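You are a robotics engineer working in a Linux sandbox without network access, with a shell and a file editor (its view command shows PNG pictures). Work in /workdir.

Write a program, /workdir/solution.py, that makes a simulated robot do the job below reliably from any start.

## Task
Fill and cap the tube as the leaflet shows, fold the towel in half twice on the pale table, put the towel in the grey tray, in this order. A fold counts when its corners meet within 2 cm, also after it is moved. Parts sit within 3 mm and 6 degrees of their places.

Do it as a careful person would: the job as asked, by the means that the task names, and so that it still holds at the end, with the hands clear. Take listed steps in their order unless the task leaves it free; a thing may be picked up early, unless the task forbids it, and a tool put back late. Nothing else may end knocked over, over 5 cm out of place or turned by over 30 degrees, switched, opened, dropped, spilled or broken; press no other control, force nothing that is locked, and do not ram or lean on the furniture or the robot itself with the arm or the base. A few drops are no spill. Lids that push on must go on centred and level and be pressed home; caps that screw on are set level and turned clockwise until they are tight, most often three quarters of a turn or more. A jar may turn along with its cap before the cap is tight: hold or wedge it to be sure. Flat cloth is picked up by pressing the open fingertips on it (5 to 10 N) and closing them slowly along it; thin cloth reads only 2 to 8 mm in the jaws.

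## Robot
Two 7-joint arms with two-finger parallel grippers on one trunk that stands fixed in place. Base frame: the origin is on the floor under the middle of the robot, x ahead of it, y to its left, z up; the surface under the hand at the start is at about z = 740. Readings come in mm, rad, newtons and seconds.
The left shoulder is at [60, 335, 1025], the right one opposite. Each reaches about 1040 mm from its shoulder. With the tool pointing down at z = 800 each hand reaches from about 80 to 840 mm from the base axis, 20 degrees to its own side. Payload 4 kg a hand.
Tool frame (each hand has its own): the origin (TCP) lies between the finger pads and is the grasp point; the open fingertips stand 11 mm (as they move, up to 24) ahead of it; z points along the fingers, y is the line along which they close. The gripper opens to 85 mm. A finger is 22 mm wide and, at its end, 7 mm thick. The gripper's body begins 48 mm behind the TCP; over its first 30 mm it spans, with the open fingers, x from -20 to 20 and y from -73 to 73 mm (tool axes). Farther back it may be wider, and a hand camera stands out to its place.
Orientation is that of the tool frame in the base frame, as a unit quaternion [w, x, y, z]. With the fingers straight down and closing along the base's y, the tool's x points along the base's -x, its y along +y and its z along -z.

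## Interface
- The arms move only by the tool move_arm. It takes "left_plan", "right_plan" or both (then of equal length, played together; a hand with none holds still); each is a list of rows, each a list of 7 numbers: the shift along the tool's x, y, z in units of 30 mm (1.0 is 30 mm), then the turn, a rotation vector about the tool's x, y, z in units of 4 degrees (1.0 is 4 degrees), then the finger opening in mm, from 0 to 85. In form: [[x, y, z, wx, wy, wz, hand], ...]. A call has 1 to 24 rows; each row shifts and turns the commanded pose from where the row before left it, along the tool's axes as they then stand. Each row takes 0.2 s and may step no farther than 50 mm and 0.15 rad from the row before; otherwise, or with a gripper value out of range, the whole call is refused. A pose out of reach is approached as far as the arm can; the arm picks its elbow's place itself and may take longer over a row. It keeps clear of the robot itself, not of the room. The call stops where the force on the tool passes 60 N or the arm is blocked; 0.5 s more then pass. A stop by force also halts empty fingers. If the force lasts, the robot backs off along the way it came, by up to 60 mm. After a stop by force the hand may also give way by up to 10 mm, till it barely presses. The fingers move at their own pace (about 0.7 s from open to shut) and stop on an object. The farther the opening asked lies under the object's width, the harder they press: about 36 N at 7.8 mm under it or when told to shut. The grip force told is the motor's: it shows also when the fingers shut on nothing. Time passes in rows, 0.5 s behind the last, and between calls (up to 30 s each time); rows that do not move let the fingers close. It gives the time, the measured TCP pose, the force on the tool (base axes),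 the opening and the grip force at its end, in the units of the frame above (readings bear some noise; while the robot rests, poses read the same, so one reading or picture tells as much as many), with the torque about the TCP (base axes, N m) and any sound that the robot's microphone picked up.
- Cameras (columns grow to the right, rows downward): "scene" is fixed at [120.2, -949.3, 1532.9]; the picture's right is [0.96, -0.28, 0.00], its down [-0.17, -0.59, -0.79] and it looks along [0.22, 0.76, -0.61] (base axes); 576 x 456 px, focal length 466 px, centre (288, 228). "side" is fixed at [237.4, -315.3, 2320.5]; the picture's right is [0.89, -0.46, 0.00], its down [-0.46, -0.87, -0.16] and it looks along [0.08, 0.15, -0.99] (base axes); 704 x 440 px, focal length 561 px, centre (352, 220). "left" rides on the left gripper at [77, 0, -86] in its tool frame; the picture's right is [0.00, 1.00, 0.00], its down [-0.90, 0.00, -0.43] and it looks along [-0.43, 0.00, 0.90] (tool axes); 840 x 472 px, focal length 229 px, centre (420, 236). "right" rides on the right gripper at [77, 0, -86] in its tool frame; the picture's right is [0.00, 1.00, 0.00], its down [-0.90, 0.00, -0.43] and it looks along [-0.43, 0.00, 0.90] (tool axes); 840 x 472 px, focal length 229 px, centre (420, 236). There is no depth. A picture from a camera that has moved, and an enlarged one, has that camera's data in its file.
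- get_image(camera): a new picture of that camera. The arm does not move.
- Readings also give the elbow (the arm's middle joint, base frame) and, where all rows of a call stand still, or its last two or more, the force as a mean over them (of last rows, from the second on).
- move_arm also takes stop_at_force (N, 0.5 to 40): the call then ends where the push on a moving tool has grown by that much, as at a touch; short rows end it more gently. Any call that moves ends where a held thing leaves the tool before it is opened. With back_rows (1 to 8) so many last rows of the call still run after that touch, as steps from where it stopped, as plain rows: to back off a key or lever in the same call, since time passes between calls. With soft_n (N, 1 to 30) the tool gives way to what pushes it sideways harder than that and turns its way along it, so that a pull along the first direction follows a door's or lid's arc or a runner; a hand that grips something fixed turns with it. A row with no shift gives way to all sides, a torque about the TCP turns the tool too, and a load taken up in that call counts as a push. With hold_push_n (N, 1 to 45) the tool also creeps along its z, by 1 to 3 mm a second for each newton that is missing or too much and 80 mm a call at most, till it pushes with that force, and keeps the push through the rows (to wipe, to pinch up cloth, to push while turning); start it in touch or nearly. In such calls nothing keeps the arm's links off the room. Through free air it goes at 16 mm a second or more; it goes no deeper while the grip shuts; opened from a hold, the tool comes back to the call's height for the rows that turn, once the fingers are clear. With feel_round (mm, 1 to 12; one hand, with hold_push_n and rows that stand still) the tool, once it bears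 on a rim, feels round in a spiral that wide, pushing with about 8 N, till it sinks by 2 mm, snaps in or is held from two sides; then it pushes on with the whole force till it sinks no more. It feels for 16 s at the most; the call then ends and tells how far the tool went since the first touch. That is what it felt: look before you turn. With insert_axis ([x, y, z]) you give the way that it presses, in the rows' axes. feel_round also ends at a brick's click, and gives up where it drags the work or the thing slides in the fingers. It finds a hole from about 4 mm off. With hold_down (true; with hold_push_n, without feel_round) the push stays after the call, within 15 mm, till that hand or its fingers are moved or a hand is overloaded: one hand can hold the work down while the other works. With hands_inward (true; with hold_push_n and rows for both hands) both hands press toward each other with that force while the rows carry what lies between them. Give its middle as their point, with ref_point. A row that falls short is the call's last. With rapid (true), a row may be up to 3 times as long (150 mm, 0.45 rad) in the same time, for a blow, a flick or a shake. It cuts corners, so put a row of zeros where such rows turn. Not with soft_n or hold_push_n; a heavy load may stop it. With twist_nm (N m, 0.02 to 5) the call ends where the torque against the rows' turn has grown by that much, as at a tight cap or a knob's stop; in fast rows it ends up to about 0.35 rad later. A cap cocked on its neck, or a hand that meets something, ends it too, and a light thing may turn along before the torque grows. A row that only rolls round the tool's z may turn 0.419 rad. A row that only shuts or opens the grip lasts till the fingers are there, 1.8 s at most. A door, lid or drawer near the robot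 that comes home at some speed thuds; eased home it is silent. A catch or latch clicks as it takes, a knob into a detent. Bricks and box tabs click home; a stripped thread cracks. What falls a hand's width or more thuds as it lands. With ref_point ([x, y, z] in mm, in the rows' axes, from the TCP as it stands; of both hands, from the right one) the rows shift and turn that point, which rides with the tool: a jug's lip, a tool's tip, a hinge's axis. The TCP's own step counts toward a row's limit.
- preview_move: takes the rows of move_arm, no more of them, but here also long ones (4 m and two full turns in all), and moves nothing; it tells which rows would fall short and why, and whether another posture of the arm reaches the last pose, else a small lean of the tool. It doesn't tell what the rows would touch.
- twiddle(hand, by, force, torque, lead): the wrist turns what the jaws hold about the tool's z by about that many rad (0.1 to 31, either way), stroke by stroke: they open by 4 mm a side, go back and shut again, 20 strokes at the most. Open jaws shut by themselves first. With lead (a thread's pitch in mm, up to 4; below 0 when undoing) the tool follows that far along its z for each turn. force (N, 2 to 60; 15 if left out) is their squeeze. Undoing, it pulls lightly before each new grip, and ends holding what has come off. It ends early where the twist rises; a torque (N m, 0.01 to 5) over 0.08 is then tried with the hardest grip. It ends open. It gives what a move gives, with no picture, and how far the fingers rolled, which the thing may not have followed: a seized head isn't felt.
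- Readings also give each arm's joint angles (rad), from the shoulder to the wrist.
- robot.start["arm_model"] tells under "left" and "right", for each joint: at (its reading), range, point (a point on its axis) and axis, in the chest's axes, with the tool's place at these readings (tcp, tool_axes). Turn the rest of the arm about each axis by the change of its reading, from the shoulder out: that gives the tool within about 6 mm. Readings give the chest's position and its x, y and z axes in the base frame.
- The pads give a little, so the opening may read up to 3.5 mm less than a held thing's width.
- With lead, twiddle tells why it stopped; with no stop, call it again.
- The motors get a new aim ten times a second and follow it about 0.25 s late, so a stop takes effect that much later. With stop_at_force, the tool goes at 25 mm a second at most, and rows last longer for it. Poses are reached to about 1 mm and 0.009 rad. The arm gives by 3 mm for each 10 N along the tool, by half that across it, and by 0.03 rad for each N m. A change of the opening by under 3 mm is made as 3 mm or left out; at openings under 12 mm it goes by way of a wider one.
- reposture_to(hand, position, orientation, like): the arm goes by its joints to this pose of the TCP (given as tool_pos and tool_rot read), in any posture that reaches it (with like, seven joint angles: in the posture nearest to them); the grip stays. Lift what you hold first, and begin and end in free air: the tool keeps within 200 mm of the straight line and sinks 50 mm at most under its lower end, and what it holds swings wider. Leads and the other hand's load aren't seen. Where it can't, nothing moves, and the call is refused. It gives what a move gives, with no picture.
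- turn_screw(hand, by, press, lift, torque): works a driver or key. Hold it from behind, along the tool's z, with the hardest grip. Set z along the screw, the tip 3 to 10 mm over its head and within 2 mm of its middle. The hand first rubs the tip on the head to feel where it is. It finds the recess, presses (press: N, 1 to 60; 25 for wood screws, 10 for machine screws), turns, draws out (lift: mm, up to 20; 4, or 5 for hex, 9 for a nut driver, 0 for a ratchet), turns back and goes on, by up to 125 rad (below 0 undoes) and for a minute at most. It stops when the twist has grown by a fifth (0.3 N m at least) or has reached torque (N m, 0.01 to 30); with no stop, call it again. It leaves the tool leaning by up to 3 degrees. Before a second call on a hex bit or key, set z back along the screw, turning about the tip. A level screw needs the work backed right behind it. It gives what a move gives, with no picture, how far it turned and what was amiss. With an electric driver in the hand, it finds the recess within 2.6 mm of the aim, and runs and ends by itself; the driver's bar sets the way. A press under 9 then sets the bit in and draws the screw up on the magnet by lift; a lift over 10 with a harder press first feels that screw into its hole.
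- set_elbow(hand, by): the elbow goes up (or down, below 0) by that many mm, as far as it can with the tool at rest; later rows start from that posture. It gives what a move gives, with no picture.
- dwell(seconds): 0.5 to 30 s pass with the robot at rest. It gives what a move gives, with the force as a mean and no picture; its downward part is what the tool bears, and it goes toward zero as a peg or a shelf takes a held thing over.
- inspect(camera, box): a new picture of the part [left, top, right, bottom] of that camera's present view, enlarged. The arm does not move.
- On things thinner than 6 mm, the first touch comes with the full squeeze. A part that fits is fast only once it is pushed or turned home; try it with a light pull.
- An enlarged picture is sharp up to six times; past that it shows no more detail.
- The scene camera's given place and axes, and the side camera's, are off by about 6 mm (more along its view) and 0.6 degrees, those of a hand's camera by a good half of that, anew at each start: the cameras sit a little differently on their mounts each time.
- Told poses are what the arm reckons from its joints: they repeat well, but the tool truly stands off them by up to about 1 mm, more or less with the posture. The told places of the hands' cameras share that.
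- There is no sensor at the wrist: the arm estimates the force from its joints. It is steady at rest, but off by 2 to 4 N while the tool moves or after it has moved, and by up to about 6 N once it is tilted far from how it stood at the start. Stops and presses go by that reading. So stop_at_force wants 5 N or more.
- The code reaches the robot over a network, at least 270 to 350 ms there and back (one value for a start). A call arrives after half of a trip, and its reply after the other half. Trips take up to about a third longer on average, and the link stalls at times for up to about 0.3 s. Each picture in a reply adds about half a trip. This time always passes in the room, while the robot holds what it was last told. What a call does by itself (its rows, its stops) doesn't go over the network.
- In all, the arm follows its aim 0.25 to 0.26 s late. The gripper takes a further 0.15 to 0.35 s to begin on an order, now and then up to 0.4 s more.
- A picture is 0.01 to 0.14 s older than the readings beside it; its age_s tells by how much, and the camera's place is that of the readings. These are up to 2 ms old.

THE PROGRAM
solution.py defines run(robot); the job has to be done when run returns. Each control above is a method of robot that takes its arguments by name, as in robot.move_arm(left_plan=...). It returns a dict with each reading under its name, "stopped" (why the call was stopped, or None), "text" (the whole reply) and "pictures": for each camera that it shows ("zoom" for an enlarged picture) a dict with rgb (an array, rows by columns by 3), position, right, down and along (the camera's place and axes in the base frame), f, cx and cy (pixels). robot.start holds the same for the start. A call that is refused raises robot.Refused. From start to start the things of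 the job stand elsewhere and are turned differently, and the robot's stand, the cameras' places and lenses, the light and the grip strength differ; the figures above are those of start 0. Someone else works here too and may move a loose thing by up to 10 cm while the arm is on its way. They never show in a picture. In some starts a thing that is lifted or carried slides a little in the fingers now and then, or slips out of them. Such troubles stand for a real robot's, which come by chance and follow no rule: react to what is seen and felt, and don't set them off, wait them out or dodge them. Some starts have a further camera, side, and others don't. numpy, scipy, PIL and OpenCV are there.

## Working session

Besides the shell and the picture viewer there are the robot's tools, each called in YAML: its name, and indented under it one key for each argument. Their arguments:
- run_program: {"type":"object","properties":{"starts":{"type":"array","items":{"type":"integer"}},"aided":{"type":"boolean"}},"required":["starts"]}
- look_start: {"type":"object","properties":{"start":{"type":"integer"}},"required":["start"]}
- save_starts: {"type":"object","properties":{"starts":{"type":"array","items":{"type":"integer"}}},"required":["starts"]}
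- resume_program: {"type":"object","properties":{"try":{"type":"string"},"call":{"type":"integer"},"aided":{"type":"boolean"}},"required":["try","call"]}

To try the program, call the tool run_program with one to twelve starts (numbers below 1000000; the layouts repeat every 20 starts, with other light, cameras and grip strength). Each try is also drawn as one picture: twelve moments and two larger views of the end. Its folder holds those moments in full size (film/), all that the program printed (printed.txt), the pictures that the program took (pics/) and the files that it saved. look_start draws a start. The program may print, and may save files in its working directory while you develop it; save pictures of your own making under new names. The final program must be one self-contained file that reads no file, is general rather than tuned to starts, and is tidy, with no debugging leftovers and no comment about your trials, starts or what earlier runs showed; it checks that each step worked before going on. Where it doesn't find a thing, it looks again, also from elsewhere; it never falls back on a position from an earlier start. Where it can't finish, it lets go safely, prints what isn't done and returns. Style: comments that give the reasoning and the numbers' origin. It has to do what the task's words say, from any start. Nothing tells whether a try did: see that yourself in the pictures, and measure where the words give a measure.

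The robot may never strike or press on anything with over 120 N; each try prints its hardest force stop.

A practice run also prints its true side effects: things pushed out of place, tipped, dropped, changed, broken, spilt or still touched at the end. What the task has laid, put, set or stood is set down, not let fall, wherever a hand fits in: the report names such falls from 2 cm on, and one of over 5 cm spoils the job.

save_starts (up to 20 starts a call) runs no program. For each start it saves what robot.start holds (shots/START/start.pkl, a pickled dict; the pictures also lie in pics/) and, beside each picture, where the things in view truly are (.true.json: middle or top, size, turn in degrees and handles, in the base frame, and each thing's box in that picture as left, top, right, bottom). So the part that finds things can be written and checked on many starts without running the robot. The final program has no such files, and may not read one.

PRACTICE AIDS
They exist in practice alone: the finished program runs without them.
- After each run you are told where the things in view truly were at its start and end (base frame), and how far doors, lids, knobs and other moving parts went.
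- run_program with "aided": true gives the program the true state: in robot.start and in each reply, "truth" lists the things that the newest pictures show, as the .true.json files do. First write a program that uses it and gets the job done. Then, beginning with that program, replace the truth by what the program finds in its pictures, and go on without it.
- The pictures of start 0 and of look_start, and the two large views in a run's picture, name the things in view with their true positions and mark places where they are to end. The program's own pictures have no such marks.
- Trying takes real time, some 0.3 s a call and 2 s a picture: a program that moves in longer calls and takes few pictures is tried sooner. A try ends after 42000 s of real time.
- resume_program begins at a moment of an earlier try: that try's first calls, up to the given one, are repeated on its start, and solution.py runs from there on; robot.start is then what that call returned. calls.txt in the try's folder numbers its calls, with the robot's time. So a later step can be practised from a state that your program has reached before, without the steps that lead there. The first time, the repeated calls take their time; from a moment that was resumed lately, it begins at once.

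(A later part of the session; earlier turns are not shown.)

```bash
cd /workdir; ls -la --time-style=full-iso runs/ | tail -30; wc -l src/*.py
```

```text
drwxr-xr-x   4 agent agent  4096 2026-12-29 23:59:48.615650712 +0000 041_start72
drwxr-xr-x   4 agent agent  4096 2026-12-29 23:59:05.855652632 +0000 041_start73
drwxr-xr-x   4 agent agent  4096 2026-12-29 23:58:57.459653009 +0000 041_start75
drwxr-xr-x   4 agent agent  4096 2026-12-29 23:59:37.171651226 +0000 041_start77
drwxr-xr-x   4 agent agent  4096 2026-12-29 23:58:54.575653139 +0000 041_start78
drwxr-xr-x   4 agent agent  4096 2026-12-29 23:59:41.547651029 +0000 041_start80
drwxr-xr-x   4 agent agent  4096 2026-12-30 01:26:31.495417056 +0000 042_start61
drwxr-xr-x   4 agent agent  4096 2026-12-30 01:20:11.427434125 +0000 042_start63
drwxr-xr-x   4 agent agent  4096 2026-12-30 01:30:12.595407127 +0000 042_start65
drwxr-xr-x   4 agent agent  4096 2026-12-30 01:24:15.903423146 +0000 042_start67
drwxr-xr-x   4 agent agent  4096 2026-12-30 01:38:23.215385094 +0000 042_start70
drwxr-xr-x   4 agent agent  4096 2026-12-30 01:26:58.503415843 +0000 042_start71
drwxr-xr-x   4 agent agent  4096 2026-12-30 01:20:13.307434040 +0000 042_start72
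drwxr-xr-x   4 agent agent  4096 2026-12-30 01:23:07.303426226 +0000 042_start73
drwxr-xr-x   4 agent agent  4096 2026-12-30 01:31:40.311403188 +0000 042_start75
drwxr-xr-x   4 agent agent  4096 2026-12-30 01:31:48.019402842 +0000 042_start77
drwxr-xr-x   4 agent agent  4096 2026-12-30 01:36:24.711390416 +0000 042_start78
drwxr-xr-x   4 agent agent  4096 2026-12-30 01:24:26.675422662 +0000 042_start80
drwxr-xr-x   4 agent agent 12288 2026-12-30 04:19:58.290949699 +0000 043_start100
drwxr-xr-x   4 agent agent 12288 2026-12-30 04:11:59.922971182 +0000 043_start102
drwxr-xr-x   4 agent agent 12288 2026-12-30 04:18:21.638954039 +0000 043_start104
drwxr-xr-x   4 agent agent 12288 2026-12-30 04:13:34.034966955 +0000 043_start106
drwxr-xr-x   4 agent agent 12288 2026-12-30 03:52:27.295023843 +0000 043_start108
drwxr-xr-x   4 agent agent 12288 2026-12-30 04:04:35.402991145 +0000 043_start109
drwxr-xr-x   4 agent agent 12288 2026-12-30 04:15:42.406961190 +0000 043_start114
drwxr-xr-x   4 agent agent 12288 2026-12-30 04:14:22.178964793 +0000 043_start115
drwxr-xr-x   4 agent agent 12288 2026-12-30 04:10:58.114973957 +0000 043_start116
drwxr-xr-x   4 agent agent 12288 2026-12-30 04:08:40.218980150 +0000 043_start117
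drwxr-xr-x   4 agent agent 12288 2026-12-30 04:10:34.658975011 +0000 043_start118
drwxr-xr-x   4 agent agent 12288 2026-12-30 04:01:21.710999843 +0000 043_start119
   105 src/a_geom.py
   165 src/b_view.py
   225 src/c_parts.py
   136 src/d_arms.py
   514 src/e_tube.py
   160 src/f_cloth.py
   614 src/g_towel.py
    22 src/h_run.py
    70 src/zdev.py
  2011 total
```

```bash
cd /workdir; for d in runs/043_*; do echo $d $(ls -la --time-style=full-iso $d | head -20 | awk '{print $7,$9}' | tr '\n' ' '); done | cut -c1-400
```

```text
runs/043_start100 04:19:58.290949699 . 02:03:34.027317245 .. 02:03:47.412198981 002_left.pkl 02:03:47.407316644 002_left.png 02:03:54.470161942 004_left.pkl 02:03:54.467316327 004_left.png 02:04:07.101327367 006_left.pkl 02:04:07.095315760 006_left.png 02:04:19.195315216 008_left.pkl 02:04:19.191315217 008_left.png 02:04:51.041651635 010_left.pkl 02:04:51.035313787 010_left.png 02:04:53.584427395 
runs/043_start102 04:11:59.922971182 . 02:03:34.027317245 .. 02:02:51.468884842 002_left.pkl 02:02:51.463319156 002_left.png 02:02:59.904418795 004_left.pkl 02:02:59.899318778 004_left.png 02:03:12.583318208 006_left.pkl 02:03:12.579318208 006_left.png 02:03:26.845020384 008_left.pkl 02:03:26.839317568 008_left.png 02:04:01.386672653 010_left.pkl 02:04:01.383316016 010_left.png 02:04:04.222674472 
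runs/043_start104 04:18:21.638954039 . 02:03:34.027317245 .. 02:02:49.032061063 002_left.pkl 02:02:49.027319266 002_left.png 02:02:57.600366479 004_left.pkl 02:02:57.595318881 004_left.png 02:03:11.392014322 006_left.pkl 02:03:11.387318262 006_left.png 02:03:24.499317673 008_left.pkl 02:03:24.495317673 008_left.png 02:03:58.250313651 010_left.pkl 02:03:58.247316157 010_left.png 02:04:00.714019348 
runs/043_start106 04:13:34.034966955 . 02:03:34.027317245 .. 02:02:51.256179172 002_left.pkl 02:02:51.251319166 002_left.png 02:02:59.092143605 004_left.pkl 02:02:59.087318814 004_left.png 02:03:12.654913183 006_left.pkl 02:03:12.651318205 006_left.png 02:03:26.962925948 008_left.pkl 02:03:26.959317562 008_left.png 02:04:03.035315942 010_left.pkl 02:04:03.031315942 010_left.png 02:04:05.751738534 
runs/043_start108 03:52:27.295023843 . 02:03:34.027317245 .. 02:03:48.834585980 002_left.pkl 02:03:48.831316580 002_left.png 02:03:59.031080255 004_left.pkl 02:03:59.027316122 004_left.png 02:04:13.375917753 006_left.pkl 02:04:13.371315478 006_left.png 02:04:25.879747847 008_left.pkl 02:04:25.875314916 008_left.png 02:04:56.471085927 010_left.pkl 02:04:56.467313543 010_left.png 02:04:59.071687886 
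runs/043_start109 04:04:35.402991145 . 02:03:34.027317245 .. 02:03:48.323563687 002_left.pkl 02:03:48.319316603 002_left.png 02:03:57.836360526 004_left.pkl 02:03:57.831316176 004_left.png 02:04:10.280169491 006_left.pkl 02:04:10.275315617 006_left.png 02:04:22.940502502 008_left.pkl 02:04:22.935315048 008_left.png 02:04:56.451203737 010_left.pkl 02:04:56.447313544 010_left.png 02:04:59.225544484 
runs/043_start114 04:15:42.406961190 . 02:03:34.027317245 .. 02:03:47.578357687 002_left.pkl 02:03:47.575316636 002_left.png 02:03:55.360313669 004_left.pkl 02:03:55.355316287 004_left.png 02:04:08.527686470 006_left.pkl 02:04:08.523315696 006_left.png 02:04:20.358567709 008_left.pkl 02:04:20.355315164 008_left.png 02:04:56.311313550 010_left.pkl 02:04:56.307313550 010_left.png 02:04:59.299313415 
runs/043_start115 04:14:22.178964793 . 02:03:34.027317245 .. 02:03:46.003316707 002_left.pkl 02:03:45.999316707 002_left.png 02:04:01.515316010 005_left.pkl 02:04:01.511316011 005_left.png 02:04:13.338401492 007_left.pkl 02:04:13.335315480 007_left.png 02:04:27.351798069 009_left.pkl 02:04:27.347314850 009_left.png 02:04:58.479313452 011_left.pkl 02:04:58.475313452 011_left.png 02:05:01.228041449 
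runs/043_start116 04:10:58.114973957 . 02:03:34.027317245 .. 02:03:47.539316638 002_left.pkl 02:03:47.535316638 002_left.png 02:03:54.074720200 004_left.pkl 02:03:54.071316345 004_left.png 02:04:06.927315767 006_left.pkl 02:04:06.915315768 006_left.png 02:04:19.780584217 008_left.pkl 02:04:19.775315190 008_left.png 02:04:48.895313883 010_left.pkl 02:04:48.891313883 010_left.png 02:04:51.464441310 
runs/043_start117 04:08:40.218980150 . 02:03:34.027317245 .. 02:02:47.727257597 002_left.pkl 02:02:47.723319324 002_left.png 02:02:56.523318929 004_left.pkl 02:02:56.519318929 004_left.png 02:03:09.000878805 006_left.pkl 02:03:08.995318369 006_left.png 02:03:22.860442794 008_left.pkl 02:03:22.855317747 008_left.png 02:03:53.823316356 010_left.pkl 02:03:53.819316356 010_left.png 02:03:56.358074163 
runs/043_start118 04:10:34.658975011 . 02:03:34.027317245 .. 02:02:52.631060962 002_left.pkl 02:02:52.627319104 002_left.png 02:03:00.653966841 004_left.pkl 02:03:00.651318744 004_left.png 02:03:13.374328930 006_left.pkl 02:03:13.371318173 006_left.png 02:03:27.203740345 008_left.pkl 02:03:27.199317552 008_left.png 02:04:01.444421259 010_left.pkl 02:04:01.439316014 010_left.png 02:04:03.989259552 
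runs/043_start119 04:01:21.710999843 . 02:03:34.027317245 .. 02:02:50.259212965 002_left.pkl 02:02:50.255319211 002_left.png 02:02:57.846366306 004_left.pkl 02:02:57.843318870 004_left.png 02:03:10.650003148 006_left.pkl 02:03:10.647318295 006_left.png 02:03:24.405668435 008_left.pkl 02:03:24.403317677 008_left.png 02:04:01.415316015 010_left.pkl 02:04:01.407316015 010_left.png 02:04:03.947315901 
```

```bash
cd /workdir; cat src/a_geom.py src/d_arms.py src/h_run.py src/zdev.py
```

```text
"""Fills and caps the shuttle tube, folds the towel twice and lays it in the tray.

Lengths are in mm and angles in degrees, in the base frame unless said otherwise.
"""
from contextlib import suppress
from functools import cached_property

import cv2
import numpy as np
from scipy import ndimage
from scipy.optimize import least_squares
from scipy.spatial.transform import Rotation

HANDS = ("left", "right")
UP = np.array([0.0, 0.0, 1.0])
DOWN = np.diag([-1.0, 1.0, -1.0])  # tool axes with the fingers down, closing along y
TABLE = 740.0


class Failed(Exception):
    """A step that could not be done, even when tried again."""


class Dropped(Exception):
    """What a hand carried has left it."""


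# ---------------------------------------------------------------- geometry

def length(v):
    return float(np.linalg.norm(v))


def unit(v):
    return np.asarray(v, float) / max(length(v), 1e-9)


def heading(v):
    return float(np.degrees(np.arctan2(v[1], v[0])))


def toward(angle):
    return np.array([np.cos(np.radians(angle)), np.sin(np.radians(angle))])


def at(xy, z):
    return np.array([xy[0], xy[1], z], float)


def turn(vector):
    """The matrix of a rotation vector given in degrees."""
    return Rotation.from_rotvec(np.radians(vector)).as_matrix()


def angle_between(a, b):
    return float(np.degrees(np.arccos(np.clip(unit(a) @ unit(b), -1, 1))))


def swing(a, b):
    """The least rotation that takes direction a to direction b."""
    return turn(unit(np.cross(a, b)) * angle_between(a, b))


class Pose:
    """A tool pose. yaw turns the down-pointing hand about the vertical and is not wrapped,
    as the wrist has end stops. lean is level, and tells where the fingers point and how far."""

    def __init__(self, p, yaw, lean=(0, 0)):
        self.p, self.yaw, self.lean = np.array(p, float), float(yaw), np.array(lean, float)

    @classmethod
    def of(cls, p, axes, near_yaw):
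        lean = unit(axes[:2, 2]) * angle_between(axes[:, 2], -UP)
        yaw = heading(-(swing(axes[:, 2], -UP) @ axes)[:, 0])
        return cls(p, yaw + 360 * round((near_yaw - yaw) / 360), lean)

    @cached_property
    def axes(self):
        return turn([self.lean[1], -self.lean[0], 0]) @ turn([0, 0, self.yaw]) @ DOWN

    def but(self, p=None, z=None, by=(0, 0, 0), yaw=None, lean=None):
        q = self.p.copy()
        if p is not None:
            q[:len(p)] = p
        if z is not None:
            q[2] = z
        q[:len(by)] += by
        return Pose(q, self.yaw if yaw is None else yaw, self.lean if lean is None else lean)

    def mix(self, other, t):
        return Pose(self.p + t * (other.p - self.p), self.yaw + t * (other.yaw - self.yaw),
                    self.lean + t * (other.lean - self.lean))

    def to_base(self, points):
        return self.p + np.asarray(points) @ self.axes.T

    def to_tool(self, points):
        return (np.asarray(points) - self.p) @ self.axes


def finger_reach(opening):
    """How far the fingertips stand ahead of the TCP. They swing on 57 mm links, from the
    stated 11 mm when open to 24 mm when shut."""
    return 24 - 57 * (0.9956 - np.sqrt(1 - (opening / 114 - 0.094) ** 2))


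# ---------------------------------------------------------------- arms

SHOULDER = {"left": np.array([60.0, 335, 1025]), "right": np.array([60.0, -335, 1025])}
WRIST, UPPER_ARM, FOREARM = 309.0, 421.0, 314.0  # from the arm model


# The hand in its own axes, as boxes: half-open fingers, linkage, body and wrist, the camera and
# the block opposite to it.
HAND_BOXES = np.array([[(-11, -36, -20), (11, 36, 20)], [(-20, -73, -85), (20, 73, -20)], [(-42, -42, -200), (42, 42, -85)],
                       [(-45, -45, -340), (45, 45, -200)], [(60, -22, -125), (112, 22, -82)], [(-56, -18, -115), (-28, 18, -82)]])
HAND_SHAPE = np.vstack([np.stack(np.meshgrid(*np.linspace(*box, 5).T), -1).reshape(-1, 3) for box in HAND_BOXES])


def gap_between(a, b):
    """Between the hands at two poses."""
    def from_boxes(points):
        outside = np.maximum(HAND_BOXES[:, :1] - points, points - HAND_BOXES[:, 1:])
        return np.linalg.norm(np.maximum(outside, 0), axis=-1).min()

    return min(from_boxes(a.to_tool(b.to_base(HAND_SHAPE))), from_boxes(b.to_tool(a.to_base(HAND_SHAPE))))


def strain(hand, pose):
    """0 for a pose that the arm takes with ease. It grows as the elbow nears its fold stop (at
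    241 mm from shoulder to wrist) or its full stretch, as the wrist nears its stop (at 120
    degrees), and as the upper arm nears the vertical, where the shoulder's joints wind up."""
    wrist = pose.p - WRIST * pose.axes[:, 2] - SHOULDER[hand]
    span = length(wrist)
    lift = np.arccos(np.clip((UPPER_ARM ** 2 + span ** 2 - FOREARM ** 2) / (2 * UPPER_ARM * span), -1, 1))
    upper_arm = np.arcsin(wrist[2] / span) + lift
    elbow = UPPER_ARM * at(np.cos(upper_arm) * unit(wrist[:2]), np.sin(upper_arm))
    bend = angle_between(wrist - elbow, pose.axes[:, 2])
    return (max(0, 275 - span) + max(0, span - 690) + max(0, np.degrees(upper_arm) - 85) + 3 * max(0, bend - 108)) / 10


class Arms:
    """The robot, moved by poses instead of rows."""

    def __init__(self, robot):
        self.robot, self.now = robot, robot.start
        self.yaw = {hand: 0.0 for hand in HANDS}
        self.opening = {hand: 85.0 for hand in HANDS}
        self.mount = {hand: np.zeros(6) for hand in HANDS}

    def pose(self, hand):
        w, x, y, z = self.now[hand + "_tool_rot"]
        pose = Pose.of(self.now[hand + "_tool_pos"], Rotation.from_quat([x, y, z, w]).as_matrix(), self.yaw[hand])
        self.yaw[hand] = pose.yaw
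        return pose

    def width(self, hand):
        return self.now[hand + "_grip_width"]

    def look(self, camera):
        return View(self.robot.get_image(camera=camera)["pictures"][camera], self.mount.get(camera, np.zeros(6)))

    def enlarge(self, hand, view, points, margin):
        """A closer look at the part of a hand's present view that holds these points."""
        around = np.array(points)[:, None] + margin * np.vstack([view.axes.T[:2], -view.axes.T[:2]])
        pixels = view.pixels(around.reshape(-1, 3))
        size = np.array(view.rgb.shape[1::-1])
        box = [*np.clip(pixels.min(axis=0), 0, size - 40), *np.clip(pixels.max(axis=0), 40, size)]
        return View(self.robot.inspect(camera=hand, box=[int(v) for v in box])["pictures"]["zoom"], self.mount[hand])

    def play(self, rows, **options):
        """Runs rows for one or both hands; True if none was stopped."""
        count = len(next(iter(rows.values())))
        for first in range(0, count, 24):
            plans = {hand + "_plan": plan[first:first + 24] for hand, plan in rows.items()}
            self.now = self.robot.move_arm(**plans, **options)
            for hand in rows:
                self.pose(hand)
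            if self.now["stopped"] or "out of reach" in self.now["text"]:
                return False
        return True

    def move(self, ways, step=45.0, **options):
        """Takes each hand in ways through its pose or list of poses, in step with the other,
        at `step` mm a row at most. True if they got there. Nothing moves if they would meet."""
        ways = {hand: way if isinstance(way, list) else [way] for hand, way in ways.items()}
        last = {hand: self.pose(hand) for hand in HANDS}
        least_gap = min(12, gap_between(*last.values()) - 2)
        rows = {hand: [] for hand in ways}
        for leg in range(max(map(len, ways.values()))):
            legs = {hand: (last[hand], way[min(leg, len(way) - 1)]) for hand, way in ways.items()}
            # A row may turn by 8.6 degrees.
            count = int(max(max(length(b.p - a.p) / step, np.hypot(b.yaw - a.yaw, length(b.lean - a.lean)) / 7.5)
                            for a, b in legs.values())) + 1
            for i in range(1, count + 1):
                for hand, (start, end) in legs.items():
                    a, b = last[hand], start.mix(end, i / count)
                    twist = Rotation.from_matrix(a.axes.T @ b.axes).as_rotvec(degrees=True)
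                    rows[hand].append([float(v) for v in (*a.to_tool(b.p) / 30, *twist / 4, self.opening[hand])])
                    last[hand] = b
                if gap_between(*last.values()) < least_gap:
                    note('GAP', last['left'].p, last['left'].yaw, last['right'].p, last['right'].yaw)
                    return False
        done = self.play(rows, **options)
        if done:
            self.yaw.update({hand: last[hand].yaw for hand in ways})
        return done

    def go(self, hand, way, step=45.0):
        """A move through free air, which has to succeed."""
        if not self.move({hand: way}, step):
            if "left the tool" in (self.now["stopped"] or ""):
                raise Dropped("a part left the hand")
            raise Failed(f"the {hand} hand was stopped on its way")

    def raise_elbow(self, hand):
        """Moves leave the elbow swung out a little more each time, in the end as far as the
        wall. Right above the line from shoulder to wrist it is out of everything's way."""
        pose, joints = self.pose(hand), np.array(self.now[hand + "_joint angles"])
        if abs(joints[0]) > 1.8:  # the shoulder has flipped over, which leaves its first joint no room
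            joints[:3] -= np.pi * np.sign(joints[0]), 2 * joints[1], np.pi * np.sign(joints[2])
            with suppress(self.robot.Refused):
                self.now = self.robot.reposture_to(hand=hand, position=list(self.now[hand + "_tool_pos"]),
                                                   orientation=list(self.now[hand + "_tool_rot"]), like=joints.tolist())
            note('UNFLIP', hand, self.now[hand + "_joint angles"])
        sideways = unit(np.cross(pose.p - WRIST * pose.axes[:, 2] - SHOULDER[hand], UP))
        if abs((self.now[hand + "_elbow"] - SHOULDER[hand]) @ sideways) > 70:
            self.now = self.robot.set_elbow(hand=hand, by=200)

    def settle(self, hand, pose):
        """Goes to a pose, then takes out the millimetre or two that a long move leaves."""
        for _ in range(3):
            self.go(hand, pose, 30)
            if length(self.pose(hand).p - pose.p) < 0.6:
                break

    def fingers(self, hands, openings, **options):
        for hand in hands:
            self.opening[hand] = openings[-1]
        return self.play({hand: [[0.0] * 6 + [float(o)] for o in openings] for hand in hands}, **options)



# ---------------------------------------------------------------- the job

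def run(robot):
    arms = Arms(robot)
    tube = TubeJob(arms)
    try:
        tube.run()
    except (Failed, Dropped, ValueError, robot.Refused) as trouble:
        print(f"Not done: filling and capping the tube ({trouble}). The towel comes after that and was left as it lay.")
        return
    towel = TowelJob(arms, tube.board, tube.tube)
    try:
        towel.run()
    except (Failed, ValueError, robot.Refused) as trouble:
        towel.put_back(HANDS)
        print(f"The tube is filled and capped. Not done: folding the towel and laying it in the tray ({trouble}).")
        return
    print(f"The tube is filled and capped. The towel lies folded in the tray, its corners within {towel.gap:.0f} mm.")
    if towel.gap > 20:
        print("Not done: the corners do not meet within 20 mm, and there was no time to fold again.")

# ================= dev wrapper
import pickle, traceback, time
class Rec:
    def __init__(s, robot):
        s.r=robot; s.start=robot.start; s.log=[]; s.n=0; s.last=robot.start; s.truth=robot.start.get('truth',[]); s.Refused=robot.Refused; s.f=open('log.txt','w'); s.t0=time.time()
    def __getattr__(s,name):
        def call(**kw):
            if s.last["time_s"]>LIMIT[0]: raise SystemError("time limit")
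            r=getattr(s.r,name)(**kw); s.n+=1
            if 'time_s' in r: s.last=r
            s.truth=r.get('truth',s.truth)
            s.log.append((name,kw,{k:v for k,v in r.items() if k!='pictures'}))
            for cam,p in (r.get('pictures') or {}).items():
                nm='%03d_%s'%(s.n,cam if cam!='zoom' else kw['camera']+'z'); cv2.imwrite(nm+'.png',p['rgb'][...,::-1])
                pickle.dump(dict({k:v for k,v in p.items() if k!='rgb'},truth=s.truth,state={k:v for k,v in s.last.items() if k not in('pictures','truth','text')}),open(nm+'.pkl','wb'))
            extra=[l for l in r.get('text','').split('\n') if l and not l.startswith(('left_','right_','chest','time_s','left joints','right joints'))] if name in('move_arm','reposture_to','set_elbow') else []
            if extra: print('   #%d'%s.n,' / '.join(e[:170] for e in extra),file=s.f,flush=True)
            return r
        return call
def fmt(a):
    if isinstance(a,Tip): return '<%d,%d a%d r%d/%d%s>'%(*a.p.round(),a.angle,*a.runs,' C' if a.clean else '')
    if isinstance(a,Part):
        nm,h={'Shuttle':('practice shuttle',42.5),'HeldShuttle':('practice shuttle',42.5),'Tube':('clear tube',89.5),'Cap':('pull cap',13.5)}[type(a).__name__]
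        c=a.foot+h*a.axis; T=[t for t in REC.truth if t['name']==nm]; o='%s t%.1f'%(c.round(1),a.tilt)+(' seen%s'%a.shares.round(1) if hasattr(a,'shares') else '')
        if T:
            t=min(T,key=lambda t:length(c-t['centre'])); o+=' ERR %s t%d'%((c-t['centre']).round(1),t['tilt'])
        return o
    if isinstance(a,(np.ndarray,float)): return str(np.round(a,1))
    if isinstance(a,str) and 'time_s' in a: return ''
    return str(a)
def note(*a):
    try: _note(*a)
    except Exception as e: print('noteerr',repr(e),a,file=REC.f,flush=True)
def _note(*a):
    L=REC.last; o='#%d t%.0f '%(REC.n,L['time_s'])+' '.join(map(fmt,a))
    if a[0] in('inserted','end','touch','felt','hooked','drawn','levelled','push','eased','open','LOST','tube down','tube gripped'):
        T=[t for t in REC.truth if t['name']=='clear tube']
        o+=' tcp%s F%s w%s'%(L['left_tool_pos'],L['left_force'],L['left_grip_width'])
        if T:
            c=np.array(T[0]['centre']); o+=' tube%s t%d'%(c.astype(int),T[0]['tilt'])
            o+=''.join(' %s%s t%d'%(t['name'][:2],(np.array(t['centre'])-[c[0],c[1],0]).astype(int),t['tilt']) for t in REC.truth if t['name'] in(('practice shuttle','pull cap') if a[0] in('inserted','end','LOST') else ('pull cap',)) and (a[0]=='LOST' or length((t['centre']-c)[:2])<30))
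    if str(a[0])[0]=='@':
        T=[t for t in REC.truth if t['name']=='towel']
        if T: o+=' | '+' '.join('%d,%d,%d'%(c[0],c[1],c[2]-743) for c in T[0]['own_corners'])
        if T and a[0] in('@FOLD2','@TRAY','@MOVED'):
            c=np.array(T[0]['own_corners']); o+=' MAX %.0f'%max(length((p-q)[:2]) for p in c for q in c)
        if a[0] in('@pinched','@lifted','@down','@opened','@hanging','@SHORT'):
            o+=' | '+' '.join('%s %d,%d,%d w%.1f/%d'%(h[0],*(np.round(L[h+'_tool_pos'])-[0,0,767]),L[h+'_grip_width'],L[h+'_gripper_force']) for h in HANDS if h in [x for x in a if isinstance(x,str)] or a[0] in('@down','@hanging','@SHORT'))
    print(o,file=REC.f,flush=True)
def GATE(tip): return True
DEV=True; LIMIT=[420]
def run(robot):
    global REC
    REC=Rec(robot)
    try: job(REC)
    except Exception as e:
        print('EXC',repr(e)); traceback.print_exc(file=REC.f)
    finally: pickle.dump(REC.log,open('log.pkl','wb')); REC.f.flush()
def resumed(robot):
    t=robot.start['time_s']; st=STATES[min(STATES,key=lambda k:abs(k-t))]; REC.n=st['n']
    print('STATE',st,file=REC.f); print('resumed at',t,list(STATES),file=REC.f)
    arms=Arms(robot); arms.yaw=dict(st['yaw']); arms.opening=dict(st['opening']); arms.mount={h:np.array(v) for h,v in st['mount'].items()}
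    def box(c,half,a): return Box(np.array(c)+np.array(half)*[[1,1],[1,-1],[-1,-1],[-1,1]]@np.array([toward(a),toward(a+90)]))
    class T: foot=np.array(st['tube'])
    j=TowelJob(arms,box(*st['board']),T); j.tray=box(*st['tray']); j.far,j.left=st['far'],st['left']; j.limit=j.far; LIMIT[0]+=t; j.leaflet=np.array(st['leaflet'][0]),unit(st['leaflet'][1])
    note('lane',j.far,j.left)
    return j,st['stage']
def true_corners():
    return np.array([t for t in REC.truth if t['name']=='towel'][0]['own_corners'],float)
```

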